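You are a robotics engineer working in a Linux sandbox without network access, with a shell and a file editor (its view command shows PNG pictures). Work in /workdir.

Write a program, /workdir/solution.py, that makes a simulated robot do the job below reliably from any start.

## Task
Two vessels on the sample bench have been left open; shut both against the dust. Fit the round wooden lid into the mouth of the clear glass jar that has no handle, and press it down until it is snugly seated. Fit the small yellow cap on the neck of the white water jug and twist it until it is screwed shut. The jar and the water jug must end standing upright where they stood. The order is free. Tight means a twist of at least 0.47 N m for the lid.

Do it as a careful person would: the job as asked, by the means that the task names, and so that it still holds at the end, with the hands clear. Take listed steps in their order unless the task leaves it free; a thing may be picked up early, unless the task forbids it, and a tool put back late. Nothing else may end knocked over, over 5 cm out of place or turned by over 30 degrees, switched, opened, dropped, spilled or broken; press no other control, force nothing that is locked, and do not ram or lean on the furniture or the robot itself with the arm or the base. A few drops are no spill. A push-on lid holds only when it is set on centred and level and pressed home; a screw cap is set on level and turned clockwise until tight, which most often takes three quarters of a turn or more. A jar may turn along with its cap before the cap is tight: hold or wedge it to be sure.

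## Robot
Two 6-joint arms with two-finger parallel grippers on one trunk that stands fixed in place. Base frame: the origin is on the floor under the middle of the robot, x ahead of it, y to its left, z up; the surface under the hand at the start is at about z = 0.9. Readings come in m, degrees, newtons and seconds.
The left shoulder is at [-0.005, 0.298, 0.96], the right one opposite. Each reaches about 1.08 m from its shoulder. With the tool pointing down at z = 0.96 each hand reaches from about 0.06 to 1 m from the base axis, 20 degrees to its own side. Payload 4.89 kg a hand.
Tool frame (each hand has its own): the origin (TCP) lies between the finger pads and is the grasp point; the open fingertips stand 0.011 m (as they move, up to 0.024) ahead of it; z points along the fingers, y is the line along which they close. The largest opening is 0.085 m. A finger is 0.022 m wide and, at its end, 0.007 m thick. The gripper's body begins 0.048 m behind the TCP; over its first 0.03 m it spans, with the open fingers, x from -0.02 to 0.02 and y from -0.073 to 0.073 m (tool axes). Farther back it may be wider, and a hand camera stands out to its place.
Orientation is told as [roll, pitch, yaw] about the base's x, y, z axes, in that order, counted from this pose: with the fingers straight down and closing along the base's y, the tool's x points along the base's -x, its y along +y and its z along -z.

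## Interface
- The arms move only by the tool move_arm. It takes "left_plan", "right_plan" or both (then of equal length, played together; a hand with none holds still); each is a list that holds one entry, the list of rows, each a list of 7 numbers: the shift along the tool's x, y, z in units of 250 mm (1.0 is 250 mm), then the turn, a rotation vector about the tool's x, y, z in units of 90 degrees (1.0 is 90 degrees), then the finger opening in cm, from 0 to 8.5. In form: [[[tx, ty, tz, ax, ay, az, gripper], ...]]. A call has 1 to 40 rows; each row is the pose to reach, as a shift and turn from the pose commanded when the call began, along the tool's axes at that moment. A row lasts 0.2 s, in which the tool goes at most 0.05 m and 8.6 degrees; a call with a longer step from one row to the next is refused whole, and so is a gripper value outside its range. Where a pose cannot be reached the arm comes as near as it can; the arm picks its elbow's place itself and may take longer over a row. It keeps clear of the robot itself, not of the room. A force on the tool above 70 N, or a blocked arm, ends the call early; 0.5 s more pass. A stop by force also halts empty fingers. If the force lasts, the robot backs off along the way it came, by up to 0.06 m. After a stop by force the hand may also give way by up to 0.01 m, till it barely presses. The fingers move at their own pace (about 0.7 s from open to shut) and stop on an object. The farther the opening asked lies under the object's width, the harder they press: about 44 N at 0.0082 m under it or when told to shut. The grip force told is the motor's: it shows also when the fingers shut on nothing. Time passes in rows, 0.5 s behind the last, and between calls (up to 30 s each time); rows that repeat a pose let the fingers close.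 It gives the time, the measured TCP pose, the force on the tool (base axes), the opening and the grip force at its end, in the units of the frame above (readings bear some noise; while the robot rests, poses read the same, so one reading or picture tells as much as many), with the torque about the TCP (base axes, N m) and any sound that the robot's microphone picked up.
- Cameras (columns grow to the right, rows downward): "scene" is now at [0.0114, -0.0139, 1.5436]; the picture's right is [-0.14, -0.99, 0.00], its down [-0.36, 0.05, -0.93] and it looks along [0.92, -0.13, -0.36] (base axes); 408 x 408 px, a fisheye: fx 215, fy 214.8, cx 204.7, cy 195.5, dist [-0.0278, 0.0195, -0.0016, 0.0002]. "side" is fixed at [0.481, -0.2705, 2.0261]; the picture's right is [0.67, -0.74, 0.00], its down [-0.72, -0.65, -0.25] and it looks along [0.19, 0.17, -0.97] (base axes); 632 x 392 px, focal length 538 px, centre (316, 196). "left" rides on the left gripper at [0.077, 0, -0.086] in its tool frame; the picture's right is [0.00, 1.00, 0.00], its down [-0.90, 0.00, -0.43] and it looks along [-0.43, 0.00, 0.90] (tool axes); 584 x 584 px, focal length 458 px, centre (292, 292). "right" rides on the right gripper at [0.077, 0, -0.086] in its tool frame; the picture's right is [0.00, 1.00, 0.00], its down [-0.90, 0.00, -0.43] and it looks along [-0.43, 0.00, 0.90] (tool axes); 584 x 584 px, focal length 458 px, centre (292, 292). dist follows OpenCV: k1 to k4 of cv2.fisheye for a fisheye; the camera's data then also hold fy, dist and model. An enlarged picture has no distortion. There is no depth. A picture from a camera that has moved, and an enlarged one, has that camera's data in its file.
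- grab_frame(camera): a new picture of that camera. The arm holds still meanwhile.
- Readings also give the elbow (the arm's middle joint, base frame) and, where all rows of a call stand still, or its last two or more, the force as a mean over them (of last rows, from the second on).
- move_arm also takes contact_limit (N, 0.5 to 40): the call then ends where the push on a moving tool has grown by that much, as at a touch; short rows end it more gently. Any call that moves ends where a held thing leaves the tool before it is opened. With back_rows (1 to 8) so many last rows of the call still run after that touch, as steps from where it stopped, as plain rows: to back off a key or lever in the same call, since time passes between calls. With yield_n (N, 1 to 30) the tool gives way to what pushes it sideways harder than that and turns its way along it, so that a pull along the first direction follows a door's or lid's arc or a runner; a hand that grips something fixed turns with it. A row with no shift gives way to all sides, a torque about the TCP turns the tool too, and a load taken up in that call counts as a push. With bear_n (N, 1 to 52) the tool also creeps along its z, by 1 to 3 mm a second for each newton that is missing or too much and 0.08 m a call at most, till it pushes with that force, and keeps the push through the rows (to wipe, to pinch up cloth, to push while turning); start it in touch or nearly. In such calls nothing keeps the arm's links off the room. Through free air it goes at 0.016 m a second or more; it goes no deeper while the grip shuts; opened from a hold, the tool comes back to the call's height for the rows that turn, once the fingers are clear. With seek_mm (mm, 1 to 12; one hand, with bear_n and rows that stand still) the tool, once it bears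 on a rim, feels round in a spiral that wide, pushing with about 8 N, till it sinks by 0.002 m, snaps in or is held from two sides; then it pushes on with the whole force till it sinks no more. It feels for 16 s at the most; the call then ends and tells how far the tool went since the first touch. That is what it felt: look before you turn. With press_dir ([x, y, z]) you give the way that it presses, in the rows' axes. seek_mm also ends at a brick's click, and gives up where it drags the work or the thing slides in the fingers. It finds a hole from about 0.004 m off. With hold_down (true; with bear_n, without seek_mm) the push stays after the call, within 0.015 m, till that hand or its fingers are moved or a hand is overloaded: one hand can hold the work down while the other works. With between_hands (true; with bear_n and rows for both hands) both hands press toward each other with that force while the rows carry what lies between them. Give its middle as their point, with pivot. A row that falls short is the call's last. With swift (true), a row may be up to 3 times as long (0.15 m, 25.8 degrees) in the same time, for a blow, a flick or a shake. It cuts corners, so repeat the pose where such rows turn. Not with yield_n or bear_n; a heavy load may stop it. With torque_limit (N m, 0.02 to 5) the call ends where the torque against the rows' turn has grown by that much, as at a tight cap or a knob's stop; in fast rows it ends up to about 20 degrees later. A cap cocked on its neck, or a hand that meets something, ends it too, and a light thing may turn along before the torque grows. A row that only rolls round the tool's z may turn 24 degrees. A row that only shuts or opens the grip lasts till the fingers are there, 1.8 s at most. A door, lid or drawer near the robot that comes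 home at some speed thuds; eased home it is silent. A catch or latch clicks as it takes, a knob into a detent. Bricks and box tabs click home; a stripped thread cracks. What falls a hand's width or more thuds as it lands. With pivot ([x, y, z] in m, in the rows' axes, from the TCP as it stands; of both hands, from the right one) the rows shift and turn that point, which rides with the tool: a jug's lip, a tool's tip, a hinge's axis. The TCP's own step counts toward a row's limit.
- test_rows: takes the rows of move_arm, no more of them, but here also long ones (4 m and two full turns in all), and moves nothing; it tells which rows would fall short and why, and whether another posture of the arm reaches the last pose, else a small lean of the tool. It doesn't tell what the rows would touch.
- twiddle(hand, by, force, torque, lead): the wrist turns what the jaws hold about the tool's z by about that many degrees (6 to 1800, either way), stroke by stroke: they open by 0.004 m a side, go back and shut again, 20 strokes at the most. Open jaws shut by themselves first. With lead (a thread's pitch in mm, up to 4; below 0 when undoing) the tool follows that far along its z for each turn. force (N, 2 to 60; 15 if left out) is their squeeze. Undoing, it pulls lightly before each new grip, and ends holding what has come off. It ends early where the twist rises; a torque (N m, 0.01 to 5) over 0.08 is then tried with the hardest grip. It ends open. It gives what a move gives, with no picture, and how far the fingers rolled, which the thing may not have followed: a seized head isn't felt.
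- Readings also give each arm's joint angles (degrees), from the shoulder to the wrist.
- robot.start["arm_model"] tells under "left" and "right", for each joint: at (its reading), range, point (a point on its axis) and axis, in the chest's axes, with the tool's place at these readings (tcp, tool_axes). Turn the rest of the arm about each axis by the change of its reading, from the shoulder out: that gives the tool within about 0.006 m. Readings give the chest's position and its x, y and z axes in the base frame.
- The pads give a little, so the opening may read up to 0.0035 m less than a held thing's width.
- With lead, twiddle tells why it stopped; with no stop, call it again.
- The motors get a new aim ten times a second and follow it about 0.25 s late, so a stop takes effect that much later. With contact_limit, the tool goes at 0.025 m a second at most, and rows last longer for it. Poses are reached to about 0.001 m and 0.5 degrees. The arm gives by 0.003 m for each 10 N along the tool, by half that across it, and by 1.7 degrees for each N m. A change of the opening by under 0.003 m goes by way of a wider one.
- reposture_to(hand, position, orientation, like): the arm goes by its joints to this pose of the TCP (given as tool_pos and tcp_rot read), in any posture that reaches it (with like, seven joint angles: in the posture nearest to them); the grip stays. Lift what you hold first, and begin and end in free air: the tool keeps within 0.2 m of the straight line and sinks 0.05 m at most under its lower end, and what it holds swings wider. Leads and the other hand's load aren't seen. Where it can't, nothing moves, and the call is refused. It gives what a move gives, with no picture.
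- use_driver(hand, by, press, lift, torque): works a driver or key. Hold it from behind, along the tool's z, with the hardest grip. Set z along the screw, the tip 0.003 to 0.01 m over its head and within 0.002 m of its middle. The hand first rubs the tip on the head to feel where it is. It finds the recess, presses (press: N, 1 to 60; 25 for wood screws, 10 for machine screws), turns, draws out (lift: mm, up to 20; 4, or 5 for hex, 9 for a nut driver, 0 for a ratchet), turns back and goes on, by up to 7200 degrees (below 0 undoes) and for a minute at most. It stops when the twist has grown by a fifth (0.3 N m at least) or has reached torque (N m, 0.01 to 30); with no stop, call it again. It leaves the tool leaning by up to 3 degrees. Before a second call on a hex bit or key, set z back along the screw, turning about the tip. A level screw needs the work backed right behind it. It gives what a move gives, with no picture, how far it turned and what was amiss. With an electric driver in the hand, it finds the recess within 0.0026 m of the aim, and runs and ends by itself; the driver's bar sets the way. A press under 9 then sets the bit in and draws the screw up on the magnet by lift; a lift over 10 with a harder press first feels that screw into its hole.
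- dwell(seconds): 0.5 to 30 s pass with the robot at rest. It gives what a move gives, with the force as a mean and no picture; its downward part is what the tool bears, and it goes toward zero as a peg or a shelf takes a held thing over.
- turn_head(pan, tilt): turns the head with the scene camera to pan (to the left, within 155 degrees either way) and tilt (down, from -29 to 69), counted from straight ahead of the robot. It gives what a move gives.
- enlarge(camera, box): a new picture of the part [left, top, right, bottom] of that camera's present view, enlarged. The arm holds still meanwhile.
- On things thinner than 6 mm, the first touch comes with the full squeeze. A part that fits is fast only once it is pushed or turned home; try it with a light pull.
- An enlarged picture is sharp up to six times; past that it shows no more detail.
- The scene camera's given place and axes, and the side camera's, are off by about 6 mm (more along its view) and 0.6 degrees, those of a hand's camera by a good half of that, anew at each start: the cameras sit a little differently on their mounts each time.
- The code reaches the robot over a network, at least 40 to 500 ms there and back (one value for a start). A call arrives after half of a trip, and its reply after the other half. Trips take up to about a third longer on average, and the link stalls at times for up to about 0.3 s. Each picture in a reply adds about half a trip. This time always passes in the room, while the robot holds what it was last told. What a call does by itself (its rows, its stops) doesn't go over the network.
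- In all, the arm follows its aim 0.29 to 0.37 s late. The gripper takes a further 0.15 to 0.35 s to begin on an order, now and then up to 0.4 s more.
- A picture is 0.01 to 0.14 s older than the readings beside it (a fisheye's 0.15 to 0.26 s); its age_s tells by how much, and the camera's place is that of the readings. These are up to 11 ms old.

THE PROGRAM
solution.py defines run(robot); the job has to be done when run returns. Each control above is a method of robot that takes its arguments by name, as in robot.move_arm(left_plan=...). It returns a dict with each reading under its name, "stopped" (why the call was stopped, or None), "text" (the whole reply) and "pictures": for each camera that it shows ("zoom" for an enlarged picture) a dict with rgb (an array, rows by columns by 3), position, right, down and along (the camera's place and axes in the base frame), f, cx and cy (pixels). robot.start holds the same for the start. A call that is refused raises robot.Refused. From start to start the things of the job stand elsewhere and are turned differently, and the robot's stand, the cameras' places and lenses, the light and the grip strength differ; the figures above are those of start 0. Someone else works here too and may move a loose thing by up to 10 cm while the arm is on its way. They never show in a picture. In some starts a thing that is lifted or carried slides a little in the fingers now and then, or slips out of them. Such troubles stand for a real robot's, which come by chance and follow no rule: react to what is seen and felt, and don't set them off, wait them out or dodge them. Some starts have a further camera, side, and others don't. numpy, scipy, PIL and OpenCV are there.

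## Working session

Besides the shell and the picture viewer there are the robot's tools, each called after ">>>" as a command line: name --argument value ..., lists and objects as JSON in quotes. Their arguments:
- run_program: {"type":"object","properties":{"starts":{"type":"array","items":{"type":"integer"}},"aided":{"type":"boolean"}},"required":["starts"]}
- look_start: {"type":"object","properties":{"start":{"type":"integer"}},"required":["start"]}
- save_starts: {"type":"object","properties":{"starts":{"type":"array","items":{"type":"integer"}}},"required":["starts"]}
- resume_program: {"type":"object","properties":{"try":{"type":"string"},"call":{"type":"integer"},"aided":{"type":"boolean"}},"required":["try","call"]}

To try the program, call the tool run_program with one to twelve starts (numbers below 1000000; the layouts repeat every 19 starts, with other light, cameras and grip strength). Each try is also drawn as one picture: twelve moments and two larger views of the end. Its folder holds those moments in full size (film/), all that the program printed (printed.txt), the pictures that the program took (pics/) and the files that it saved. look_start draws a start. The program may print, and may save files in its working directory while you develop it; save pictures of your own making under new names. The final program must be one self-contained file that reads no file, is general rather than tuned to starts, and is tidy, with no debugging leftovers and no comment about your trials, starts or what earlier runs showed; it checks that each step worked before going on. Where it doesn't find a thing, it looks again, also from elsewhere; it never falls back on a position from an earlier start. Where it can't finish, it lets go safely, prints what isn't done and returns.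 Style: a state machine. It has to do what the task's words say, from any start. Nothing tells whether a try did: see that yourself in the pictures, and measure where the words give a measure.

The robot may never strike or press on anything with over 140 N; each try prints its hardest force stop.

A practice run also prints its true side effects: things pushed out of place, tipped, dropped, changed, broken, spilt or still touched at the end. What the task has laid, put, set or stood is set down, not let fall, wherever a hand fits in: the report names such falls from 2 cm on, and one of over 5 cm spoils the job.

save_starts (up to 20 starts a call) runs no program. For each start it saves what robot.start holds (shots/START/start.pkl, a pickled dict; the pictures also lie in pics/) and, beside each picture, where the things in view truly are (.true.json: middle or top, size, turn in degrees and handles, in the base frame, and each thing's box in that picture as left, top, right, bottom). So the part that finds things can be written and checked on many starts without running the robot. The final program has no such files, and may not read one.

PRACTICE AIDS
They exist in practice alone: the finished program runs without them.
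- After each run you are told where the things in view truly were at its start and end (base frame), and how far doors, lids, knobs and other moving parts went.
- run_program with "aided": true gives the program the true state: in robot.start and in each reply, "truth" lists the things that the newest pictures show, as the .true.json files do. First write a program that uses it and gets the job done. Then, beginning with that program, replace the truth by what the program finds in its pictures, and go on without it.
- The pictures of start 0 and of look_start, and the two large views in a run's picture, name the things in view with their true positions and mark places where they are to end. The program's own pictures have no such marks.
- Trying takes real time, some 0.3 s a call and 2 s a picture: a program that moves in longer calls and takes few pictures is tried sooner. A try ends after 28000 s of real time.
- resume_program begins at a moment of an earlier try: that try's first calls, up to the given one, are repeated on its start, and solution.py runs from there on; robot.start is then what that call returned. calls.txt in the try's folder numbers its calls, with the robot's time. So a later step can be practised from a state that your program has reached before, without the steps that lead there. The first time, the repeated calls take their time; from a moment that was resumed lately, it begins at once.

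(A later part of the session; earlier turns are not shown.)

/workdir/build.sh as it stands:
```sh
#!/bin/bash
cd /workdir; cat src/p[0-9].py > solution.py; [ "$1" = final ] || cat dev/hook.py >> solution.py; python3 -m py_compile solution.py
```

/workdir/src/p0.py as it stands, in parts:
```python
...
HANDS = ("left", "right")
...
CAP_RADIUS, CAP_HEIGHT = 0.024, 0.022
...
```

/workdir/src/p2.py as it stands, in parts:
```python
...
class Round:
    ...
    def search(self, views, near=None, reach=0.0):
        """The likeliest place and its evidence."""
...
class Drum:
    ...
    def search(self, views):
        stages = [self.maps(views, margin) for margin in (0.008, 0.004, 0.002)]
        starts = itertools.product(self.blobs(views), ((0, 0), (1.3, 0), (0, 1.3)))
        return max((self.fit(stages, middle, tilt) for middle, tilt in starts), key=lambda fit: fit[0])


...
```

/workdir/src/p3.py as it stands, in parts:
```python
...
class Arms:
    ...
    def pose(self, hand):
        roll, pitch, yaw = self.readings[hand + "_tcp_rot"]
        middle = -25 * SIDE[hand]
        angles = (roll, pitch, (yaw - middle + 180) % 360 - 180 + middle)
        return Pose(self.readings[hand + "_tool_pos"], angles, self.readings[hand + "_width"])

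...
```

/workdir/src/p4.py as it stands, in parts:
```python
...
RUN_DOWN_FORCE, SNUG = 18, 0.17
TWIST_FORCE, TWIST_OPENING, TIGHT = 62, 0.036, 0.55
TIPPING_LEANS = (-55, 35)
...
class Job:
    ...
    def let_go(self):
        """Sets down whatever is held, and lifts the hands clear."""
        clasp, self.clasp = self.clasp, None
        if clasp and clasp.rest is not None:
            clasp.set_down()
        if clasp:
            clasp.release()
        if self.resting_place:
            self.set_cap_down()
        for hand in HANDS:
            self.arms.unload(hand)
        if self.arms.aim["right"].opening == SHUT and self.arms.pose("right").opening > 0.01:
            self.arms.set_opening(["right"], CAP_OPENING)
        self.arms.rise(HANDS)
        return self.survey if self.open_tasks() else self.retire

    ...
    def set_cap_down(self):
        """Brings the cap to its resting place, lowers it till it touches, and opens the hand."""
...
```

```bash
cd /workdir && ls runs | wc -l; ls runs | tail -70 | tr '\n' ' '; ls runs/055_start2011; cat lg.sh; cat > dev/tw.py <<'E'
import glob,re,os,sys
rows=[]
for f in sorted(glob.glob('runs/%s_*/**/log.txt'%sys.argv[1],recursive=True)):
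    L=open(f).read().split('\n')
    g=None
    st=None; seq=[]; 
    for i,l in enumerate(L+['== end']):
        if l.startswith('=='):
            if st=='tighten_cap' and seq: rows.append((f,g,seq))
            st=l.split()[1]; seq=[]
        m=re.search(r'R \[([^\]]*)\] \[([^\]]*)\] F\[([^\]]*)\] T\[([^\]]*)\] w([\d.]+) g([\d.]+)',l)
        if m:
            last=(eval('['+m[1]+']'),eval('['+m[2]+']'),eval('['+m[3]+']'),float(m[5]),float(m[6]))
            if st=='run_cap_down' and 0.044<last[3]<0.05: g=last[4]
        if l.strip().startswith('twist '): seq.append((float(l.split()[1]),)+last)
for f,g,s in rows:
    b=max(s,key=lambda x:x[0])
    print(f.split('/')[1].replace('_start',':'),'G%s'%g,'best %.2f'%b[0],'w0 %.1f w %.1f g%.0f z %.4f l%.0f F%.0f'%(s[0][4]*1000,b[4]*1000,b[5],b[1][2],b[2][1],b[3][2]),' '.join('%d'%(100*x[0]) for x in s[4:]))
E
python3 dev/tw.py '05[3-5]'
```

```text
121
033_start57 034_start57 035_start57 036_start2 037_start60 037_start61 037_start62 037_start65 038_start63 038_start64 038_start66 038_start67 038_start68 038_start69 038_start70 038_start79 039_start69 040_start64 041_start64 042_start69 042_start79 043_start69 044_start61 045_start61 046_start69 047_start61 048_start71 048_start72 048_start73 048_start74 048_start75 048_start78 049_start72 050_start72 051_start74 052_start73 053_start100 053_start101 053_start102 053_start103 053_start104 053_start105 053_start106 053_start107 053_start108 053_start109 054_start110 054_start111 054_start112 054_start113 054_start114 054_start115 054_start116 054_start117 054_start118 054_start2001 054_start2002 054_start2003 055_start114 055_start2004 055_start2005 055_start2006 055_start2007 055_start2008 055_start2009 055_start2010 055_start2011 055_start2012 055_start2013 055_start2015 cal.pkl
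calls.txt
data.pkl
film
film.png
log.txt
pics
printed.txt
solution.py
#!/bin/bash
# lg.sh run from to [width]
sed -n "/$2/,/$3/p" /workdir/runs/$1/log.txt | sed -E 's/jar \[[^]]*\] y[-0-9.]* t[0-9]* //; s/ T\[[^]]*\]//g' | cut -c1-${4:-150}
053:100 G40.2 best 0.61 w0 32.6 w 35.3 g14 z 1.1257 l-22 F62 47 61 57
053:101 G35.6 best 0.64 w0 32.0 w 34.5 g12 z 1.1259 l-22 F60 51 64
053:102 G37.8 best 0.69 w0 32.8 w 35.0 g13 z 1.1257 l-22 F62 52 60 69
053:103 G29.7 best 0.64 w0 31.7 w 35.2 g12 z 1.1253 l-33 F62 41 51 56 57 64
053:104 G42.5 best 0.66 w0 33.2 w 33.5 g12 z 1.1259 l-22 F62 42 56 66
053:105 G25.6 best 0.60 w0 30.8 w 36.0 g15 z 1.1253 l-22 F62 45 53 60 56
053:106 G37.2 best 0.64 w0 32.3 w 35.8 g13 z 1.1257 l-22 F62 47 64
053:107 G32.7 best 0.66 w0 32.5 w 33.2 g12 z 1.1260 l-22 F60 50 60 66
053:108 G41.0 best 0.46 w0 25.6 w 35.3 g16 z 1.1251 l-21 F65 40 46 43
053:108 G41.0 best 0.53 w0 34.0 w 35.5 g15 z 1.1250 l-22 F60 53 43
053:108 G41.0 best 0.48 w0 24.5 w 35.6 g17 z 1.1247 l-21 F62 48 37
053:109 G40.5 best 0.64 w0 33.1 w 34.0 g12 z 1.1259 l-22 F61 50 60 64
054:110 G41.7 best 0.68 w0 33.3 w 34.5 g12 z 1.1258 l-22 F61 54 68
054:111 G32.5 best 0.62 w0 31.8 w 33.5 g12 z 1.1262 l-22 F61 48 62
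054:112 G32.6 best 0.61 w0 33.0 w 36.7 g18 z 1.1246 l-22 F62 44 57 61 56
054:113 G24.4 best 0.66 w0 30.9 w 33.3 g13 z 1.1258 l-22 F62 45 55 66
054:115 G27.9 best 0.59 w0 30.6 w 34.0 g12 z 1.1258 l-22 F62 49 59 57
054:116 G32.7 best 0.60 w0 32.6 w 36.1 g13 z 1.1258 l-22 F59 44 60 55
054:117 G31.9 best 0.68 w0 31.6 w 35.5 g14 z 1.1256 l-22 F63 43 59 68
054:118 G40.6 best 0.63 w0 33.1 w 34.4 g12 z 1.1259 l-22 F62 47 63
054:2001 G43.5 best 0.70 w0 33.1 w 34.6 g12 z 1.1261 l-22 F61 38 57 70
054:2002 G22.4 best 0.52 w0 30.6 w 35.6 g15 z 1.1254 l-22 F64 22 52 52
054:2002 G22.4 best 0.61 w0 30.8 w 36.9 g17 z 1.1247 l-22 F63 39 39 51 61 59
054:2003 G36.0 best 0.72 w0 33.0 w 34.6 g11 z 1.1256 l-33 F61 43 59 61 72
055:114 G28.3 best 0.36 w0 32.7 w 35.9 g17 z 1.1250 l-22 F62 36 20 22 -1
055:114 G28.3 best 0.61 w0 31.3 w 33.9 g13 z 1.1258 l-22 F62 61 56
055:2004 G37.7 best 0.61 w0 32.9 w 35.3 g13 z 1.1259 l-22 F62 48 61 60
055:2005 G27.1 best 0.46 w0 32.1 w 37.5 g18 z 1.1245 l-22 F61 46 43
055:2005 G27.1 best 0.32 w0 31.5 w 38.0 g18 z 1.1243 l-21 F59 32 28 24
055:2005 G27.1 best 0.58 w0 31.6 w 33.8 g12 z 1.1260 l-22 F61 57 56
055:2006 G42.1 best 0.63 w0 32.6 w 35.2 g14 z 1.1256 l-22 F62 50 63
055:2007 G44.2 best 0.57 w0 30.7 w 35.3 g14 z 1.1253 l-22 F61 11 50 56 48
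055:2008 G42.8 best 0.71 w0 33.0 w 35.5 g13 z 1.1259 l-22 F62 42 56 71
055:2009 G41.2 best 0.64 w0 33.2 w 34.7 g13 z 1.1258 l-22 F64 46 64
055:2010 G40.0 best 0.68 w0 32.9 w 34.4 g12 z 1.1259 l-22 F62 44 56 68
055:2011 G24.8 best 0.36 w0 32.8 w 41.1 g19 z 1.1233 l-22 F60 36
055:2011 G24.8 best 0.65 w0 30.6 w 33.7 g13 z 1.1258 l-22 F62 46 65
055:2013 G25.5 best 0.46 w0 29.8 w 34.9 g15 z 1.1246 l-22 F61 45 46 39
055:2013 G25.5 best 0.72 w0 31.4 w 34.3 g14 z 1.1257 l-22 F60 72
055:2015 G40.1 best 0.63 w0 32.8 w 34.9 g13 z 1.1258 l-22 F62 45 63
```

```bash
cd /workdir && sed -n '/== tighten_cap/,$p' runs/055_start2011/log.txt | cut -c1-190 | head -60; echo; sed -n '/== tighten_cap/,$p' runs/055_start2005/log.txt | cut -c1-190 | head -50
```

```text
== tighten_cap #110
  #111 t267 R [0.8246, -0.2533, 1.1685] [0.2, -21.8, 36.3] F[0.5, -0.1, 0.5] T[0.02, -0.02, 0.01] w0.062 g0.0 
  #112 t268 R [0.831, -0.2485, 1.17] [-0.2, -20.1, 37.6] F[0.4, -0.9, 0.4] T[-0.02, 0.0, 0.0] w0.062 g0.1 
  #113 look right
   search yellow 1.081 [ 0.8283 -0.2497] 0.86
   search yellow 1.081 [ 0.8283 -0.2497] 0.86
  #114 t270 R [0.8302, -0.2485, 1.1457] [-0.2, -20.1, 37.6] F[0.8, 0.6, 0.3] T[0.01, 0.02, 0.0] w0.0299 g0.1 
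  #115 t274 R [0.831, -0.2488, 1.1275] [-0.1, -20.1, 37.6] F[0.1, -0.5, 1.1] T[-0.01, 0.03, 0.0] w0.0299 g0.0 ['stopped in row 16 (right hand): the force on the tool changed by as much as wa
(top -2.0)
  #116 t277 R [0.8302, -0.248, 1.1259] [-0.1, -20.8, 37.7] F[0.3, 2.2, 18.0] T[0.12, 0.07, -0.03] w0.0328 g3.2 
   twist -0.03
  #117 t279 R [0.8299, -0.2482, 1.1257] [-0.1, -21.3, 37.9] F[-2.0, 1.2, 37.6] T[0.06, 0.17, -0.03] w0.0322 g7.9 
   twist -0.03
  #118 t282 R [0.8299, -0.2475, 1.1246] [-0.5, -21.7, 38.0] F[-0.7, 3.6, 55.5] T[0.06, 0.13, -0.05] w0.0366 g15.1 
   twist -0.05
  #119 t284 R [0.8301, -0.2477, 1.1243] [-0.3, -21.8, 38.0] F[0.9, 4.5, 59.4] T[0.12, 0.15, -0.03] w0.0375 g17.3 
   twist -0.03
  #120 t285 R [0.8305, -0.2477, 1.1233] [-0.2, -21.8, 33.9] F[0.6, 5.1, 59.8] T[0.01, 0.09, 0.36] w0.0411 g19.1 
   twist 0.36
  #121 t288 R [0.8336, -0.2473, 1.1017] [0.7, -20.2, 32.7] F[3.9, 2.3, 9.2] T[-0.05, 0.1, 0.02] w0.0832 g3.1 
  #122 t289 R [0.8342, -0.2462, 1.1083] [0.7, -20.3, 32.7] F[0.4, 2.1, 11.9] T[-0.03, 0.11, 0.02] w0.0727 g6.2 
  #123 t291 R [0.8334, -0.2466, 1.1164] [0.6, -20.2, 32.7] F[-2.6, -1.2, 15.4] T[-0.09, 0.12, 0.03] w0.0531 g7.9 
  #124 t294 R [0.8329, -0.2471, 1.1219] [0.7, -20.1, 32.6] F[-3.6, -2.2, 12.8] T[-0.08, 0.1, 0.02] w0.0345 g2.8 
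  #125 t296 R [0.8326, -0.2476, 1.1245] [0.9, -19.9, 32.5] F[-0.3, 0.2, 4.5] T[0.0, -0.01, 0.01] w0.031 g0.1 
  #126 t299 R [0.8325, -0.2479, 1.1261] [0.8, -19.9, 32.5] F[-1.1, 0.3, 4.1] T[-0.02, -0.03, 0.03] w0.0304 g0.1 
  #127 t300 R [0.8327, -0.2482, 1.1416] [0.9, -19.9, 32.4] F[-0.1, 0.6, -0.1] T[0.02, 0.04, 0.01] w0.0448 g0.1 ['stopped in row 2 (right hand): the held thing left the tool; the commanded po
  #128 t301 R [0.832, -0.2482, 1.1695] [0.8, -19.9, 32.4] F[0.4, 0.0, -0.9] T[0.04, 0.03, -0.01] w0.0293 g0.1 

AGAIN its twist came to only 0.36 N m
== tighten_cap #128
  #129 t303 R [0.8307, -0.2479, 1.1694] [0.1, -19.9, 37.4] F[0.6, -1.0, 0.5] T[-0.02, 0.02, -0.01] w0.0624 g0.0 
  #130 look right
   search yellow 1.081 [ 0.827  -0.2504] 0.86
   search yellow 1.081 [ 0.827  -0.2504] 0.86
  #131 t305 R [0.8305, -0.2485, 1.1457] [0.1, -19.9, 37.4] F[0.7, -0.3, -0.2] T[-0.03, 0.0, 0.0] w0.029 g0.1 
  #132 t309 R [0.8313, -0.2486, 1.1274] [0.1, -19.9, 37.4] F[-0.8, 0.2, 0.8] T[-0.03, -0.01, 0.0] w0.0294 g0.0 ['stopped in row 16 (right hand): the force on the tool changed by as much as w
(top -2.1)
  #133 t312 R [0.831, -0.2484, 1.1266] [-0.3, -20.7, 37.5] F[0.1, 2.0, 20.0] T[0.08, 0.06, -0.04] w0.0306 g2.1 
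   twist -0.04
  #134 t314 R [0.8299, -0.2481, 1.1263] [-0.6, -21.4, 37.6] F[-0.1, 0.8, 37.8] T[-0.03, 0.03, -0.01] w0.0315 g6.6 
   twist -0.01
  #135 t317 R [0.8298, -0.2482, 1.126] [-0.8, -21.7, 37.8] F[-0.2, 2.9, 58.4] T[0.02, 0.09, -0.22] w0.0329 g10.9 
   twist -0.22
  #136 t318 R [0.8302, -0.2486, 1.1259] [-0.3, -21.7, 37.8] F[-0.6, 0.1, 61.4] T[-0.13, 0.06, -0.19] w0.0329 g11.8 
   twist -0.19
  #137 t320 R [0.8305, -0.2488, 1.1259] [-0.2, -22.1, 34.2] F[-0.7, 2.2, 61.5] T[-0.1, -0.06, 0.46] w0.033 g11.8 
   twist 0.46
  #138 t321 R [0.8308, -0.2489, 1.1258] [-0.1, -22.2, 29.4] F[-1.2, 0.3, 62.2] T[-0.18, 0.03, 0.65] w0.0337 g12.6 
   twist 0.65
  #139 t323 R [0.8315, -0.2496, 1.1264] [0.5, -21.6, 28.6] F[1.7, 0.7, 45.0] T[-0.15, -0.08, 0.38] w0.0314 g7.5 
  #140 t326 R [0.8319, -0.2498, 1.1267] [0.7, -21.1, 28.2] F[2.0, -1.2, 28.6] T[-0.17, -0.07, 0.18] w0.0302 g3.5 
  #141 t328 R [0.8332, -0.2518, 1.1276] [0.8, -20.5, 27.5] F[-0.3, 1.1, 0.8] T[0.03, 0.0, -0.03] w0.0299 g0.1 ['stopped in row 6 (right hand): the held thing left the tool; the commanded pos
  #142 t329 R [0.833, -0.2522, 1.1692] [0.9, -20.5, 27.5] F[-0.6, 0.2, -0.3] T[0.02, 0.02, 0.02] w0.0299 g0.0 
== retire #142
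  #143 t332 L [0.361, 0.3598, 1.2397] [0.0, -0.1, -0.2] F[0.3, 0.4, 0.2] T[0.0, 0.01, -0.01] w0.0848 g0.0 R [0.3587, -0.3586, 1.241] [0.0, -0.4, -0.2] F[0.0, -0.4, 0.8] T[0.01, 0.0, -0.03] w

== tighten_cap #111
  #112 t272 R [0.6999, -0.1598, 1.1693] [0.4, -21.8, 29.8] F[0.2, -0.8, 0.5] T[0.02, -0.01, 0.02] w0.0627 g0.1 
  #113 t274 R [0.7051, -0.1551, 1.1694] [0.1, -19.9, 47.2] F[-0.1, -0.5, -0.2] T[-0.01, -0.04, -0.01] w0.0627 g0.0 
  #114 look right
   search yellow 1.081 [ 0.7026 -0.1574] 0.76
   search yellow 1.081 [ 0.7026 -0.1574] 0.76
  #115 t276 R [0.705, -0.154, 1.1444] [0.1, -19.9, 47.2] F[0.6, 0.3, 0.2] T[-0.01, 0.01, 0.01] w0.0303 g0.2 
  #116 t280 R [0.706, -0.1542, 1.1275] [0.1, -19.9, 47.2] F[0.0, 0.5, 1.2] T[0.0, -0.02, 0.0] w0.0303 g0.0 ['stopped in row 15 (right hand): the force on the tool changed by as much as was a
(top -1.9)
  #117 t283 R [0.7052, -0.1539, 1.1263] [0.0, -20.7, 47.4] F[0.7, 2.7, 19.0] T[0.14, 0.12, 0.01] w0.0321 g2.5 
   twist 0.01
  #118 t285 R [0.7046, -0.1534, 1.1258] [-0.4, -20.9, 47.4] F[-2.3, 2.7, 42.8] T[0.14, 0.27, -0.08] w0.0331 g9.1 
   twist -0.07
  #119 t288 R [0.7044, -0.1532, 1.1248] [-0.6, -21.6, 47.5] F[-5.2, 3.5, 58.8] T[0.06, 0.32, -0.05] w0.0366 g16.0 
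   twist -0.04
  #120 t291 R [0.7047, -0.1534, 1.1248] [-0.2, -21.7, 47.5] F[-4.4, 2.2, 61.8] T[0.06, 0.33, -0.05] w0.0362 g17.4 
   twist -0.04
  #121 t292 R [0.7049, -0.1533, 1.1245] [-0.2, -21.7, 43.6] F[-3.1, 3.6, 60.7] T[0.0, 0.1, 0.45] w0.0375 g18.1 
   twist 0.46
  #122 t294 R [0.7059, -0.1536, 1.1239] [-0.3, -21.9, 38.5] F[1.7, 2.9, 60.6] T[-0.22, 0.01, 0.43] w0.038 g17.9 
   twist 0.43
  #123 t297 R [0.7061, -0.1536, 1.125] [-0.3, -21.4, 37.9] F[0.8, 1.4, 43.7] T[-0.12, -0.01, 0.1] w0.0348 g10.4 
  #124 t300 R [0.7065, -0.1537, 1.1256] [0.1, -20.6, 37.5] F[-1.6, -3.5, 26.8] T[-0.12, 0.09, 0.01] w0.0324 g5.3 
  #125 t302 R [0.7067, -0.1543, 1.1272] [0.5, -20.3, 37.4] F[0.0, 0.2, 2.4] T[-0.05, 0.01, 0.0] w0.0311 g0.1 ['stopped in row 6 (right hand): the held thing left the tool; the commanded pose
  #126 t304 R [0.7042, -0.1548, 1.1703] [0.5, -20.3, 37.4] F[0.0, 0.0, -0.5] T[0.01, 0.01, 0.04] w0.0309 g0.1 

AGAIN its twist came to only 0.46 N m
== tighten_cap #126
  #127 t305 R [0.7055, -0.1536, 1.1697] [0.0, -20.0, 47.3] F[0.7, 0.6, -0.8] T[-0.01, 0.02, 0.01] w0.0619 g0.1 
  #128 look right
   search yellow 1.081 [ 0.7027 -0.1573] 0.78
   search yellow 1.081 [ 0.7027 -0.1573] 0.78
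  #129 t308 R [0.706, -0.1546, 1.1459] [0.0, -20.0, 47.3] F[-0.5, -0.8, -0.3] T[0.02, 0.0, 0.0] w0.0306 g0.0 
  #130 t312 R [0.7069, -0.1547, 1.1275] [0.0, -20.0, 47.3] F[0.9, 0.1, 1.5] T[0.01, -0.01, -0.01] w0.0306 g0.0 ['stopped in row 16 (right hand): the force on the tool changed by as much as w
(top -1.9)
  #131 t315 R [0.7058, -0.1538, 1.1263] [-0.1, -20.4, 47.4] F[0.5, 2.3, 20.2] T[0.1, 0.16, -0.03] w0.0315 g2.4 
   twist -0.03
  #132 t318 R [0.7061, -0.1539, 1.1256] [0.1, -20.6, 47.5] F[-5.1, 1.8, 39.4] T[0.15, 0.36, 0.02] w0.0337 g8.7 
   twist 0.03
  #133 t320 R [0.7056, -0.1534, 1.1246] [-0.6, -21.2, 47.7] F[-3.0, 6.4, 62.0] T[-0.1, 0.33, -0.11] w0.0372 g17.0 
   twist -0.10
  #134 t323 R [0.7056, -0.1538, 1.1251] [-0.4, -21.4, 47.8] F[-3.4, 2.6, 62.9] T[0.07, 0.25, -0.08] w0.0342 g17.8 
   twist -0.07
  #135 t325 R [0.7062, -0.1537, 1.1243] [-0.3, -21.3, 43.5] F[-2.0, 2.7, 59.4] T[-0.13, 0.14, 0.32] w0.038 g17.8 
   twist 0.32
  #136 t327 R [0.7074, -0.1537, 1.1239] [-0.4, -21.6, 38.4] F[4.1, 2.6, 61.4] T[-0.3, -0.06, 0.29] w0.0387 g19.7 
   twist 0.29
  #137 t328 R [0.7094, -0.1544, 1.1227] [0.1, -21.7, 33.3] F[6.7, 2.0, 57.9] T[-0.22, -0.1, 0.24] w0.0409 g19.7 
   twist 0.24
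  #138 t330 R [0.7116, -0.1531, 1.1068] [1.2, -19.9, 32.3] F[3.8, 1.5, 11.7] T[-0.03, 0.07, 0.0] w0.071 g6.1 
```

```bash
cd /workdir && cp -r src bak/src_v4 && python3 - <<'E'
p='src/p4.py'; s=open(p).read()
s=s.replace("""        if self.resting_place:
            self.set_cap_down()
        for hand in HANDS:
""","""        if self.resting_place and self.arms.pose("right").opening > CAP_RADIUS:
            self.set_cap_down()
        self.resting_place = None
        for hand in HANDS:
""")
s=s.replace("TWIST_FORCE, TWIST_OPENING, TIGHT = 62, 0.036, 0.55","TWIST_FORCE, TWIST_OPENING, TIGHT = 62, 0.034, 0.55")
open(p,'w').write(s)
E
./build.sh; diff bak/src_v4/p4.py src/p4.py
```

```text
9c9
< TWIST_FORCE, TWIST_OPENING, TIGHT = 62, 0.036, 0.55
---
> TWIST_FORCE, TWIST_OPENING, TIGHT = 62, 0.034, 0.55
127c127
<         if self.resting_place:
---
>         if self.resting_place and self.arms.pose("right").opening > CAP_RADIUS:
128a129
>         self.resting_place = None
```

>>> run_program --starts '[2012,2011,2005,2013,108,114,2002,112]'

```text
start 2012: the program ran to its end; ended at 384 s after 187 calls; force stops 0; side effects: none; picture: runs/061_start2012/film.png
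truly, at the start (base frame, m): sample jar middle [0.494, 0.049, 0.982], turned -61.0 degrees; deionised water jug middle [0.778, -0.177, 0.999], turned -100.0 degrees; measuring jug middle [0.48, -0.336, 0.972], turned -70.0 degrees; lid middle [0.44, -0.15, 0.911], turned 90.0 degrees; lid middle [0.48, 0.21, 0.913], turned 90.0 degrees; sponge middle [0.44, 0.35, 0.916]
truly, at the end (base frame, m): sample jar middle [0.494, 0.049, 0.982], turned -61.0 degrees; deionised water jug middle [0.778, -0.177, 0.999], turned -102.0 degrees; measuring jug middle [0.48, -0.336, 0.972], turned -70.0 degrees; sponge middle [0.44, 0.35, 0.916]; lid middle [0.494, 0.049, 1.067], turned 94.0 degrees
truly, parts that move: sample scale tare button slides from 0 (shut) to 2 (open) mm: -0 at the start, -0 to -0 on the way, -0 at the end; left sample bench drawer slides from 0 (shut) to 415 (open) mm: 0 at the start, 0 to 0 on the way, 0 at the end; right sample bench drawer slides from 0 (shut) to 415 (open) mm: 0 at the start, 0 to 0 on the way, 0 at the end; spray bottle trigger turns from 0 (shut) to 20 (open) degrees: -0 at the start, -0 to -0 on the way, -0 at the end
survey#0 grasp_lid#20 
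TROUBLE the hands were stopped while they carried the lid survey#40 grasp_lid#61 seat_lid#77 (top -0.6) <#96 snap> grasp_cap#104 set_cap#115 (seek) run_cap_down#119 tighten_cap#155 (top -2.0) 
AGAIN its twist came to only 0.51 N m tighten_cap#171 (top -1.9) The jar is shut.
The jug is shut.
twists [-0.11, 0.6, 0.56] cpu 35

start 2011: the program ran to its end; ended at 339 s after 143 calls; force stops 0; side effects: none; picture: runs/061_start2011/film.png
truly, at the start (base frame, m): sample jar middle [0.548, 0.027, 0.982], turned -52.0 degrees; deionised water jug middle [0.828, -0.25, 0.999], turned -127.0 degrees; lid middle [0.53, 0.21, 0.913], turned 90.0 degrees; lid middle [0.49, -0.15, 0.911], turned 90.0 degrees; sponge middle [0.49, 0.35, 0.916]; measuring jug middle [0.53, -0.418, 0.972], turned -70.0 degrees; rubber stamp middle [0.73, 0.083, 0.939], turned -90.0 degrees
truly, at the end (base frame, m): sample jar middle [0.548, 0.027, 0.982], turned -52.0 degrees; deionised water jug middle [0.828, -0.25, 0.999], turned -129.0 degrees; measuring jug middle [0.53, -0.418, 0.972], turned -70.0 degrees; sponge middle [0.49, 0.35, 0.916]; lid middle [0.548, 0.027, 1.068], turned 89.0 degrees
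truly, parts that move: sample scale tare button slides from 0 (shut) to 2 (open) mm: -0 at the start, -0 to -0 on the way, -0 at the end; spray bottle trigger turns from 0 (shut) to 20 (open) degrees: -0 at the start, -0 to -0 on the way, -0 at the end; left sample bench drawer slides from 0 (shut) to 415 (open) mm: 0 at the start, 0 to 0 on the way, 0 at the end; right sample bench drawer slides from 0 (shut) to 415 (open) mm: 0 at the start, 0 to 0 on the way, 0 at the end
survey#0 grasp_lid#18 seat_lid#34 <#45 snap> (top -0.3) grasp_cap#61 set_cap#72 run_cap_down#75 tighten_cap#111 (top -2.0) 
AGAIN its twist came to only 0.46 N m tighten_cap#128 (top -2.0) The jar is shut.
The jug is shut.
twists [-0.01, 0.61, 0.57] cpu 22

start 2005: the program ran to its end; ended at 381 s after 161 calls; force stops 0; side effects: none; picture: runs/061_start2005/film.png
truly, at the start (base frame, m): sample jar middle [0.434, 0.115, 0.982], turned -148.0 degrees; deionised water jug middle [0.704, -0.157, 0.999], turned -40.0 degrees; measuring jug middle [0.53, -0.29, 0.972], turned -70.0 degrees; lid middle [0.53, 0.26, 0.913], turned 90.0 degrees; lid middle [0.49, -0.1, 0.911], turned 90.0 degrees
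truly, at the end (base frame, m): sample jar middle [0.434, 0.114, 0.982], turned -149.0 degrees; deionised water jug middle [0.703, -0.156, 0.999], turned -41.0 degrees; lid middle [0.434, 0.114, 1.068], turned 92.0 degrees; measuring jug middle [0.53, -0.29, 0.972], turned -70.0 degrees; sponge middle [0.49, 0.4, 0.916]; lid middle [0.703, -0.156, 1.091], turned -133.0 degrees
truly, parts that move: sample scale tare button slides from 0 (shut) to 2 (open) mm: -0 at the start, -0 to -0 on the way, -0 at the end; analyser hood turns from 0 (shut) to 95 (open) degrees: -0 at the start, -0 to -0 on the way, -0 at the end; left sample bench drawer slides from 0 (shut) to 415 (open) mm: 0 at the start, 0 to 0 on the way, 0 at the end; right sample bench drawer slides from 0 (shut) to 415 (open) mm: 0 at the start, 0 to 0 on the way, 0 at the end
survey#0 grasp_lid#18 seat_lid#35 <#46 snap> (top -0.4) grasp_cap#62 set_cap#73 run_cap_down#76 tighten_cap#111 (top -2.1) 
AGAIN its twist came to only 0.32 N m tighten_cap#130 (top -2.0) 
AGAIN its twist came to only 0.53 N m tighten_cap#145 (top -2.0) The jar is shut.
The jug is shut.
twists [0.01, 0.55, 0.53] cpu 22

start 2013: the program ran to its end; ended at 411 s after 185 calls; force stops 0; side effects: none; picture: runs/061_start2013/film.png
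truly, at the start (base frame, m): sample jar middle [0.425, 0.024, 0.982], turned -165.0 degrees; deionised water jug middle [0.77, -0.303, 0.999], turned -115.0 degrees; measuring jug middle [0.48, -0.326, 0.972], turned -70.0 degrees; lid middle [0.44, -0.15, 0.911], turned 90.0 degrees; lid middle [0.48, 0.21, 0.913], turned 90.0 degrees; sponge middle [0.44, 0.35, 0.916]; ink pad middle [0.66, 0.034, 0.908], turned -90.0 degrees
truly, at the end (base frame, m): sample jar middle [0.425, 0.024, 0.982], turned -165.0 degrees; deionised water jug middle [0.771, -0.302, 0.999], turned -116.0 degrees; measuring jug middle [0.48, -0.326, 0.972], turned -70.0 degrees; sponge middle [0.44, 0.35, 0.916]; sample scale tare button middle [0.616, 0.36, 0.964], slid to -0.0 (shut 0.0, open 0.002); lid middle [0.426, 0.024, 1.068], turned 92.0 degrees; lid middle [0.771, -0.302, 1.091], turned -120.0 degrees
truly, parts that move: sample scale tare button slides from 0 (shut) to 2 (open) mm: -0 at the start, -0 to -0 on the way, -0 at the end; bottom left reference sample cabinet drawer slides from 0 (shut) to 125 (open) mm: 0 at the start, 0 to 0 on the way, 0 at the end; left sample bench drawer slides from 0 (shut) to 415 (open) mm: 0 at the start, 0 to 0 on the way, 0 at the end; right sample bench drawer slides from 0 (shut) to 415 (open) mm: 0 at the start, 0 to 0 on the way, 0 at the end; analyser hood turns from 0 (shut) to 95 (open) degrees: -0 at the start, -0 to -0 on the way, -0 at the end
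survey#0 grasp_lid#18 seat_lid#34 <#44 snap> (top -0.3) grasp_cap#60 <#70 thud> 
TROUBLE a hand was stopped on its way survey#70 grasp_cap#87 
AGAIN the cap could not be taken the right way up park_cap#94 turn_cap_over#98 grasp_cap#118 set_cap#129 run_cap_down#132 tighten_cap#167 (top -2.0) The jar is shut.
The jug is shut.
twists [0.48, 0.61, 0.66] cpu 37

start 108: the program ran to its end; ended at 302 s after 141 calls; force stops 0; side effects: none; picture: runs/061_start108/film.png
truly, at the start (base frame, m): sample jar middle [0.543, 0.073, 0.982], turned 147.0 degrees; deionised water jug middle [0.47, -0.256, 0.999], turned 149.0 degrees; lid middle [0.53, 0.21, 0.913], turned 90.0 degrees; lid middle [0.49, -0.15, 0.911], turned 90.0 degrees; sponge middle [0.49, 0.35, 0.916]
truly, at the end (base frame, m): sample jar middle [0.543, 0.073, 0.982], turned 147.0 degrees; deionised water jug middle [0.468, -0.257, 0.999], turned 133.0 degrees; lid middle [0.468, -0.257, 1.091], turned -74.0 degrees; measuring jug middle [0.53, -0.452, 0.972], turned -70.0 degrees; sponge middle [0.49, 0.35, 0.916]; lid middle [0.543, 0.073, 1.067], turned 91.0 degrees
truly, parts that move: sample scale tare button slides from 0 (shut) to 2 (open) mm: -0 at the start, -0 to -0 on the way, -0 at the end; left sample bench drawer slides from 0 (shut) to 415 (open) mm: 0 at the start, 0 to 0 on the way, 0 at the end; right sample bench drawer slides from 0 (shut) to 415 (open) mm: 0 at the start, 0 to 0 on the way, 0 at the end
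survey#0 grasp_lid#18 seat_lid#33 (top -0.5) <#52 snap> grasp_cap#60 set_cap#71 run_cap_down#74 tighten_cap#110 (top -2.0) 
AGAIN its twist came to only 0.40 N m tighten_cap#125 (top -1.9) The jar is shut.
The jug is shut.
twists [0.57, 0.59, 0.53] cpu 23

start 114: the program ran to its end; ended at 473 s after 206 calls; force stops 0; side effects: none; picture: runs/061_start114/film.png
truly, at the start (base frame, m): sample jar middle [0.599, 0.01, 0.982], turned 109.0 degrees; deionised water jug middle [0.853, -0.358, 0.999], turned -86.0 degrees; lid middle [0.58, 0.16, 0.913], turned 90.0 degrees; measuring jug middle [0.624, -0.42, 0.972], turned -70.0 degrees; lid middle [0.54, -0.2, 0.911], turned 90.0 degrees; sponge middle [0.54, 0.3, 0.916]
truly, at the end (base frame, m): sample jar middle [0.599, 0.01, 0.982], turned 110.0 degrees; deionised water jug middle [0.854, -0.358, 0.999], turned -87.0 degrees; sponge middle [0.54, 0.3, 0.916]; measuring jug middle [0.624, -0.42, 0.972], turned -70.0 degrees
truly, parts that move: sample scale tare button slides from 0 (shut) to 2 (open) mm: -0 at the start, -0 to -0 on the way, -0 at the end; bottom left reference sample cabinet drawer slides from 0 (shut) to 125 (open) mm: 0 at the start, 0 to 0 on the way, 0 at the end; analyser hood turns from 0 (shut) to 95 (open) degrees: -0 at the start, -0 to -0 on the way, -0 at the end; left sample bench drawer slides from 0 (shut) to 415 (open) mm: 0 at the start, 0 to 0 on the way, 0 at the end; right sample bench drawer slides from 0 (shut) to 415 (open) mm: 0 at the start, 0 to 0 on the way, 0 at the end
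survey#0 grasp_lid#18 seat_lid#34 <#43 snap> <#44 pop> (top -0.5) <#51 snap> grasp_cap#59 
TROUBLE the cap is not in the fingers survey#68 grasp_cap#85 
AGAIN the cap could not be taken the right way up park_cap#92 turn_cap_over#96 grasp_cap#116 set_cap#127 (seek) run_cap_down#131 tighten_cap#166 (top -2.0) 
AGAIN its twist came to only 0.29 N m tighten_cap#189 (top -2.0) The jar is shut.
The jug is shut.
twists [-0.05, 0.59, 0.47] cpu 37

start 2002: the program ran to its end; ended at 448 s after 211 calls; force stops 0; side effects: none; picture: runs/061_start2002/film.png
truly, at the start (base frame, m): sample jar middle [0.447, -0.01, 0.982], turned 78.0 degrees; deionised water jug middle [0.588, -0.229, 0.999], turned 81.0 degrees; measuring jug middle [0.579, -0.42, 0.972], turned -70.0 degrees; lid middle [0.48, 0.16, 0.913], turned 90.0 degrees; lid middle [0.44, -0.2, 0.911], turned 90.0 degrees; sponge middle [0.44, 0.3, 0.916]; sample scale tare button middle [0.616, 0.31, 0.964], slid to -0.0 (shut 0.0, open 0.002)
truly, at the end (base frame, m): sample jar middle [0.447, -0.01, 0.982], turned 78.0 degrees; deionised water jug middle [0.588, -0.229, 0.999], turned 66.0 degrees; lid middle [0.588, -0.229, 1.091], turned -115.0 degrees; sponge middle [0.44, 0.3, 0.916]; measuring jug middle [0.579, -0.42, 0.972], turned -70.0 degrees; sample scale tare button middle [0.616, 0.31, 0.964], slid to -0.0 (shut 0.0, open 0.002); lid middle [0.447, -0.01, 1.068], turned 89.0 degrees
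truly, parts that move: sample scale tare button slides from 0 (shut) to 2 (open) mm: -0 at the start, -0 to -0 on the way, -0 at the end; left sample bench drawer slides from 0 (shut) to 415 (open) mm: 0 at the start, 0 to 0 on the way, 0 at the end; right sample bench drawer slides from 0 (shut) to 415 (open) mm: 0 at the start, 0 to 0 on the way, 0 at the end
survey#0 grasp_lid#17 seat_lid#33 <#43 snap> (top -0.4) grasp_cap#60 <#68 thud> 
TROUBLE the cap is not in the fingers survey#68 grasp_cap#85 
AGAIN the cap could not be taken the right way up park_cap#92 turn_cap_over#97 grasp_cap#117 set_cap#128 (seek) run_cap_down#132 tighten_cap#167 (top -1.9) 
AGAIN its twist came to only 0.07 N m run_cap_down#185 tighten_cap#194 (top -1.9) The jar is shut.
The jug is shut.
twists [-0.12, 0.6, 0.71] cpu 38

start 112: the program ran to its end; ended at 278 s after 137 calls; force stops 0; side effects: none; picture: runs/061_start112/film.png
truly, at the start (base frame, m): sample jar middle [0.494, 0.049, 0.982], turned -61.0 degrees; deionised water jug middle [0.778, -0.177, 0.999], turned -100.0 degrees; measuring jug middle [0.48, -0.336, 0.972], turned -70.0 degrees; lid middle [0.44, -0.15, 0.911], turned 90.0 degrees; lid middle [0.48, 0.21, 0.913], turned 90.0 degrees; sponge middle [0.44, 0.35, 0.916]
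truly, at the end (base frame, m): sample jar middle [0.505, -0.013, 0.982], turned -63.0 degrees; deionised water jug middle [0.778, -0.178, 0.999], turned -101.0 degrees; measuring jug middle [0.48, -0.336, 0.972], turned -70.0 degrees; sponge middle [0.44, 0.35, 0.916]; sample scale tare button middle [0.616, 0.36, 0.964], slid to -0.0 (shut 0.0, open 0.002); lid middle [0.506, -0.015, 1.068], turned 91.0 degrees
truly, parts that move: sample scale tare button slides from 0 (shut) to 2 (open) mm: -0 at the start, -0 to -0 on the way, -0 at the end; spray bottle trigger turns from 0 (shut) to 20 (open) degrees: -0 at the start, -0 to -0 on the way, -0 at the end; left sample bench drawer slides from 0 (shut) to 415 (open) mm: 0 at the start, 0 to 0 on the way, 0 at the end; right sample bench drawer slides from 0 (shut) to 415 (open) mm: 0 at the start, 0 to 0 on the way, 0 at the end
survey#0 grasp_lid#18 
AGAIN the jar kept moving seat_lid#41 <#52 snap> (top -0.4) grasp_cap#68 set_cap#79 (seek) run_cap_down#83 tighten_cap#118 (top -2.1) The jar is shut.
The jug is shut.
twists [0.5, 0.6, 0.67] cpu 23
```

```bash
cd /workdir && python3 dev/tw.py '061'; sed -n '/== run_cap_down/,$p' runs/061_start108/log.txt | grep -v search | cut -c1-150 | sed 's/  #//' | sed -n 1,95p
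```

```text
061:108 G40.2 best 0.40 w0 31.1 w 33.6 g17 z 1.1250 l-21 F61 40 35
061:108 G40.2 best 0.59 w0 30.7 w 32.6 g12 z 1.1260 l-21 F62 56 59 53
061:112 G32.1 best 0.67 w0 29.6 w 31.9 g11 z 1.1261 l-22 F63 50 60 67
061:114 G28.5 best 0.29 w0 21.5 w 33.6 g17 z 1.1252 l-22 F63 4 28 15 27 25 3
061:114 G28.5 best 0.59 w0 30.1 w 31.9 g12 z 1.1261 l-22 F63 59 47
061:2002 G22.5 best 0.07 w0 27.4 w 87.8 g0 z 1.0977 l-20 F10 7
061:2002 G22.4 best 0.71 w0 27.8 w 31.7 g12 z 1.1260 l-22 F60 60 71
061:2005 G27.1 best 0.32 w0 31.2 w 36.4 g18 z 1.1243 l-21 F61 21 32 24
061:2005 G27.1 best 0.53 w0 29.8 w 30.7 g11 z 1.1262 l-22 F60 53 49
061:2005 G27.1 best 0.55 w0 28.9 w 30.8 g11 z 1.1263 l-22 F60 55 53
061:2011 G24.7 best 0.46 w0 29.6 w 32.8 g15 z 1.1253 l-22 F63 46 45
061:2011 G24.7 best 0.61 w0 28.3 w 30.7 g11 z 1.1260 l-22 F62 61 56
061:2012 G31.6 best 0.51 w0 30.9 w 34.4 g16 z 1.1252 l-22 F59 51 37
061:2012 G31.6 best 0.60 w0 29.6 w 32.4 g11 z 1.1261 l-22 F62 60 56
061:2013 G25.7 best 0.66 w0 28.3 w 30.4 g11 z 1.1259 l-22 F62 48 61 66
== run_cap_down #74
75 t169 R [0.4664, -0.2592, 1.1488] [0.3, -21.8, 22.2] F[0.1, -0.8, -0.7] T[0.01, 0.02, 0.01] w0.0621 g0.0 
76 t172 R [0.47, -0.2608, 1.1479] [-0.1, -21.8, 76.9] F[0.0, -0.2, 0.2] T[0.01, 0.0, 0.03] w0.0621 g0.1 
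77 look right
78 t173 R [0.47, -0.261, 1.1348] [-0.1, -21.8, 76.8] F[-0.2, -0.2, 0.5] T[0.0, 0.0, 0.0] w0.0621 g0.0 
79 t176 R [0.4697, -0.2622, 1.1075] [0.0, -22.3, 77.3] F[-0.9, -0.1, 0.4] T[-0.02, 0.0, -0.01] w0.0621 g0.0 
80 t178 R [0.4692, -0.2621, 1.1075] [0.0, -22.3, 77.3] F[-0.9, 0.1, 0.8] T[-0.01, -0.04, -0.01] w0.0473 g40.7 
81 t180 R [0.4692, -0.262, 1.1077] [-0.2, -22.4, 77.3] F[-1.5, 1.6, 20.2] T[0.02, 0.07, -0.05] w0.0473 g40.6 
82 t182 R [0.4677, -0.2613, 1.1074] [-0.2, -22.4, 61.6] F[1.6, -2.6, 15.7] T[-0.02, -0.04, 0.0] w0.0473 g40.5 
83 t184 R [0.4664, -0.2605, 1.1073] [-0.2, -22.5, 46.1] F[-1.1, 0.2, 18.0] T[-0.03, -0.01, 0.08] w0.0473 g40.7 
84 t186 R [0.4654, -0.2593, 1.1072] [-0.5, -22.6, 30.3] F[-0.9, 3.8, 16.3] T[-0.18, -0.12, -0.09] w0.0473 g41.1 
85 t188 R [0.4646, -0.2575, 1.107] [-0.8, -22.8, 14.6] F[-0.4, -1.8, 16.3] T[-0.34, 0.02, 0.03] w0.0471 g40.8 
86 t190 R [0.4642, -0.2557, 1.1068] [-1.0, -22.9, -1.2] F[-0.4, -1.4, 17.1] T[-0.37, 0.05, 0.0] w0.0471 g41.0 
87 t193 R [0.4648, -0.2541, 1.1065] [-0.5, -22.9, -17.1] F[1.4, -0.2, 19.0] T[-0.5, 0.06, 0.02] w0.0471 g40.7 
88 t195 R [0.4654, -0.2524, 1.1062] [-0.6, -22.9, -32.5] F[-4.6, -0.4, 19.2] T[-0.3, 0.1, 0.0] w0.0471 g40.5 
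89 t198 R [0.4647, -0.2535, 1.1064] [-0.5, -22.6, -32.5] F[0.5, 0.4, -0.4] T[-0.19, -0.11, 0.03] w0.0474 g40.5 
90 t200 R [0.465, -0.2526, 1.1074] [-0.1, -22.3, -32.7] F[0.0, -0.1, 0.2] T[0.01, -0.03, 0.01] w0.0625 g0.1 
91 t206 R [0.4672, -0.2621, 1.1087] [-0.1, -22.1, 76.9] F[0.5, -0.2, 0.1] T[0.02, -0.01, 0.02] w0.0625 g0.2 
92 t208 R [0.4682, -0.2622, 1.1093] [-0.3, -22.1, 76.8] F[2.5, -2.7, 2.8] T[-0.06, -0.05, 0.03] w0.0476 g40.1 
93 t210 R [0.4687, -0.263, 1.109] [0.2, -22.3, 76.8] F[-1.1, 0.4, 22.4] T[0.11, 0.41, 0.05] w0.0476 g41.1 
94 t212 R [0.4668, -0.2624, 1.1089] [0.2, -22.3, 61.2] F[-2.8, 1.1, 13.9] T[0.24, 0.18, 0.09] w0.0476 g40.5 
95 t214 R [0.465, -0.2613, 1.1087] [0.5, -22.5, 45.4] F[-0.8, 2.7, 18.8] T[0.35, 0.35, 0.06] w0.0476 g40.9 
96 t216 R [0.4634, -0.2599, 1.1085] [0.6, -22.7, 29.7] F[3.9, -2.2, 15.1] T[0.38, 0.21, 0.0] w0.0476 g41.0 
97 t218 R [0.4631, -0.2581, 1.1082] [0.8, -22.6, 13.8] F[-2.9, 1.3, 16.9] T[0.48, 0.0, 0.03] w0.0476 g40.5 
98 t220 R [0.4627, -0.2562, 1.1082] [0.9, -22.7, -1.8] F[-0.7, 3.3, 18.8] T[0.47, 0.02, 0.03] w0.0476 g40.8 
99 t222 R [0.4632, -0.2541, 1.1081] [0.7, -22.7, -17.7] F[3.0, -1.3, 13.5] T[0.37, -0.29, -0.01] w0.0476 g40.7 
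100 t224 R [0.4643, -0.2522, 1.108] [0.8, -22.6, -33.4] F[-3.4, 0.6, 19.0] T[0.23, -0.24, 0.07] w0.0476 g40.6 
101 t226 R [0.4643, -0.2527, 1.1081] [0.8, -22.3, -33.4] F[-1.1, 2.1, -0.5] T[0.38, -0.46, 0.05] w0.0476 g39.8 
102 t229 R [0.4644, -0.2535, 1.1081] [-0.2, -21.7, -33.0] F[0.4, -0.3, 0.3] T[-0.02, -0.01, 0.04] w0.0627 g0.1 
103 t234 R [0.4669, -0.2616, 1.1075] [0.0, -21.8, 76.9] F[-0.9, 0.5, 0.1] T[-0.01, -0.01, 0.01] w0.0627 g0.0 
104 t236 R [0.4675, -0.262, 1.108] [-0.2, -21.9, 76.9] F[3.3, -1.1, 0.9] T[0.03, 0.05, 0.0] w0.0472 g40.0 
105 t238 R [0.4687, -0.2623, 1.1081] [0.1, -22.0, 77.0] F[-1.9, -3.1, 19.5] T[0.04, 0.35, 0.05] w0.0472 g40.9 
106 t240 R [0.4669, -0.2621, 1.108] [0.2, -22.4, 61.3] F[-1.5, 0.9, 19.5] T[0.13, 0.31, 0.07] w0.0472 g40.0 
107 t242 R [0.4646, -0.2605, 1.1079] [0.3, -22.3, 45.8] F[-4.0, -2.7, 16.4] T[0.34, 0.31, 0.16] w0.0472 g40.3 
108 t245 R [0.4627, -0.26, 1.1076] [0.4, -22.6, 30.4] F[-1.0, -0.2, 15.2] T[0.23, 0.0, 0.3] w0.0472 g40.0 
109 t246 R [0.4626, -0.2595, 1.1076] [0.6, -22.4, 29.6] F[-1.2, 0.0, -0.1] T[0.31, -0.08, 0.11] w0.0472 g40.2 
110 t248 R [0.4626, -0.2604, 1.1077] [0.2, -22.1, 29.7] F[-0.6, 0.7, 0.1] T[0.0, 0.03, 0.01] w0.0625 g0.1 
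== tighten_cap #110
111 t250 R [0.4622, -0.2607, 1.1684] [0.2, -22.1, 29.7] F[1.1, -0.4, 0.2] T[-0.03, -0.01, -0.01] w0.0625 g0.1 
112 t251 R [0.4695, -0.2539, 1.1701] [-0.2, -19.8, 47.1] F[-0.9, 0.2, -0.1] T[0.01, 0.02, -0.03] w0.0625 g0.1 
113 look right
114 t253 R [0.4683, -0.2546, 1.145] [-0.2, -19.9, 47.1] F[0.0, -0.5, 0.8] T[-0.01, 0.0, 0.01] w0.0303 g0.0 
115 t257 R [0.4693, -0.2549, 1.1275] [-0.1, -19.9, 47.0] F[0.0, 0.0, 1.2] T[-0.04, 0.0, 0.0] w0.0303 g0.1 ['stopped in row 15 (right hand): the for
(top -2.0)
116 t259 R [0.4683, -0.2542, 1.1259] [-0.4, -20.5, 46.8] F[-1.6, 2.4, 27.5] T[0.09, 0.13, -0.04] w0.0311 g6.9 
   twist -0.03
117 t262 R [0.4687, -0.2545, 1.1255] [0.1, -20.7, 46.9] F[-3.7, 3.1, 47.7] T[0.14, 0.35, -0.03] w0.0317 g12.3 
   twist -0.02
118 t264 R [0.4684, -0.2541, 1.1251] [-0.4, -20.9, 47.0] F[-4.9, 3.5, 62.8] T[0.1, 0.38, -0.05] w0.0334 g16.8 
   twist -0.04
119 t265 R [0.4685, -0.2543, 1.1251] [0.0, -21.2, 46.9] F[-1.1, 3.1, 63.1] T[0.03, 0.23, -0.07] w0.0336 g15.3 
   twist -0.07
120 t266 R [0.4686, -0.2539, 1.125] [-0.5, -21.2, 42.8] F[-3.3, 1.0, 61.4] T[-0.18, 0.09, 0.4] w0.0336 g17.0 
   twist 0.40
121 t268 R [0.4696, -0.254, 1.1249] [-0.5, -21.2, 38.2] F[1.3, 3.6, 58.7] T[-0.12, -0.03, 0.35] w0.0336 g16.3 
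   twist 0.35
122 t270 R [0.4698, -0.2542, 1.1251] [-0.1, -21.0, 37.4] F[5.5, 0.1, 37.4] T[-0.17, -0.17, 0.01] w0.033 g8.4 
123 t272 R [0.4707, -0.2547, 1.1258] [0.6, -20.2, 36.9] F[0.9, 0.3, 15.4] T[-0.05, -0.02, 0.06] w0.031 g2.4 
124 t274 R [0.4701, -0.2539, 1.1278] [0.7, -20.0, 36.9] F[-0.2, 0.3, 0.6] T[0.02, 0.01, -0.01] w0.0294 g0.0 ['stopped in row 5 (right hand): the he
125 t275 R [0.4702, -0.2539, 1.1694] [0.6, -20.0, 36.9] F[0.3, 0.4, 0.2] T[0.02, 0.02, 0.02] w0.0294 g0.1 

AGAIN its twist came to only 0.40 N m
== tighten_cap #125
126 t277 R [0.4688, -0.2547, 1.1699] [-0.1, -20.0, 47.0] F[0.1, 0.5, 0.2] T[-0.02, 0.0, 0.01] w0.0617 g0.1 
127 look right
128 t279 R [0.4689, -0.2556, 1.1462] [-0.1, -20.0, 47.0] F[0.0, 0.9, 0.3] T[0.03, 0.02, -0.02] w0.0295 g0.0 
129 t282 R [0.4694, -0.256, 1.1276] [-0.1, -20.0, 47.0] F[0.2, -1.1, 0.4] T[0.0, -0.02, -0.02] w0.0295 g0.0 ['stopped in row 15 (right hand): the f
(top -1.9)
130 t284 R [0.4689, -0.2558, 1.1267] [-0.4, -20.4, 47.1] F[-1.7, 0.1, 25.0] T[0.01, 0.12, -0.01] w0.0307 g3.0 
   twist -0.01
131 t287 R [0.4685, -0.2557, 1.1263] [-0.6, -20.8, 47.1] F[-2.3, 0.3, 52.0] T[-0.03, 0.13, -0.08] w0.0318 g9.2 
   twist -0.08
132 t288 R [0.4687, -0.2558, 1.126] [-0.3, -20.8, 47.1] F[-2.8, 0.7, 62.6] T[-0.07, 0.13, -0.07] w0.0326 g12.1 
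   twist -0.07
133 t290 R [0.4687, -0.2557, 1.1259] [-0.3, -20.8, 47.1] F[-2.2, -0.6, 61.5] T[-0.12, 0.14, -0.01] w0.0326 g11.2 
   twist -0.01
134 t291 R [0.4688, -0.2558, 1.126] [-0.1, -20.9, 43.5] F[-2.0, 0.1, 59.4] T[-0.19, -0.01, 0.57] w0.032 g11.0 
   twist 0.57
135 t292 R [0.47, -0.2561, 1.126] [0.0, -21.4, 38.5] F[0.7, 2.2, 61.8] T[-0.15, -0.07, 0.59] w0.0326 g12.1 
   twist 0.59
136 t293 R [0.4706, -0.2551, 1.1257] [-0.6, -21.3, 33.5] F[2.0, 2.2, 60.4] T[-0.31, -0.18, 0.53] w0.0327 g11.9 
   twist 0.53
137 t295 R [0.4709, -0.2555, 1.1262] [-0.2, -21.2, 32.8] F[6.1, 1.0, 42.5] T[-0.33, -0.23, 0.32] w0.0313 g7.0 
138 t297 R [0.472, -0.2562, 1.1268] [0.6, -20.3, 32.0] F[1.2, -2.8, 18.5] T[-0.23, -0.01, 0.04] w0.0295 g1.4 
139 t298 R [0.4716, -0.2559, 1.1274] [1.0, -20.0, 31.9] F[0.2, 0.3, -0.1] T[-0.01, -0.01, -0.03] w0.0329 g0.3 ['stopped in row 5 (right hand): the 
140 t300 R [0.4721, -0.2562, 1.1722] [1.1, -20.0, 31.8] F[-0.2, 0.8, -0.5] T[-0.01, 0.03, 0.02] w0.03 g0.1 
== retire #140
141 t302 L [0.3598, 0.3605, 1.2373] [-0.1, 0.0, -0.1] F[0.0, 0.0, -0.6] T[0.02, -0.01, -0.04] w0.085 g0.0 R [0.3597, -0.3598, 1.2398] [0.3, -0.1, 0
```

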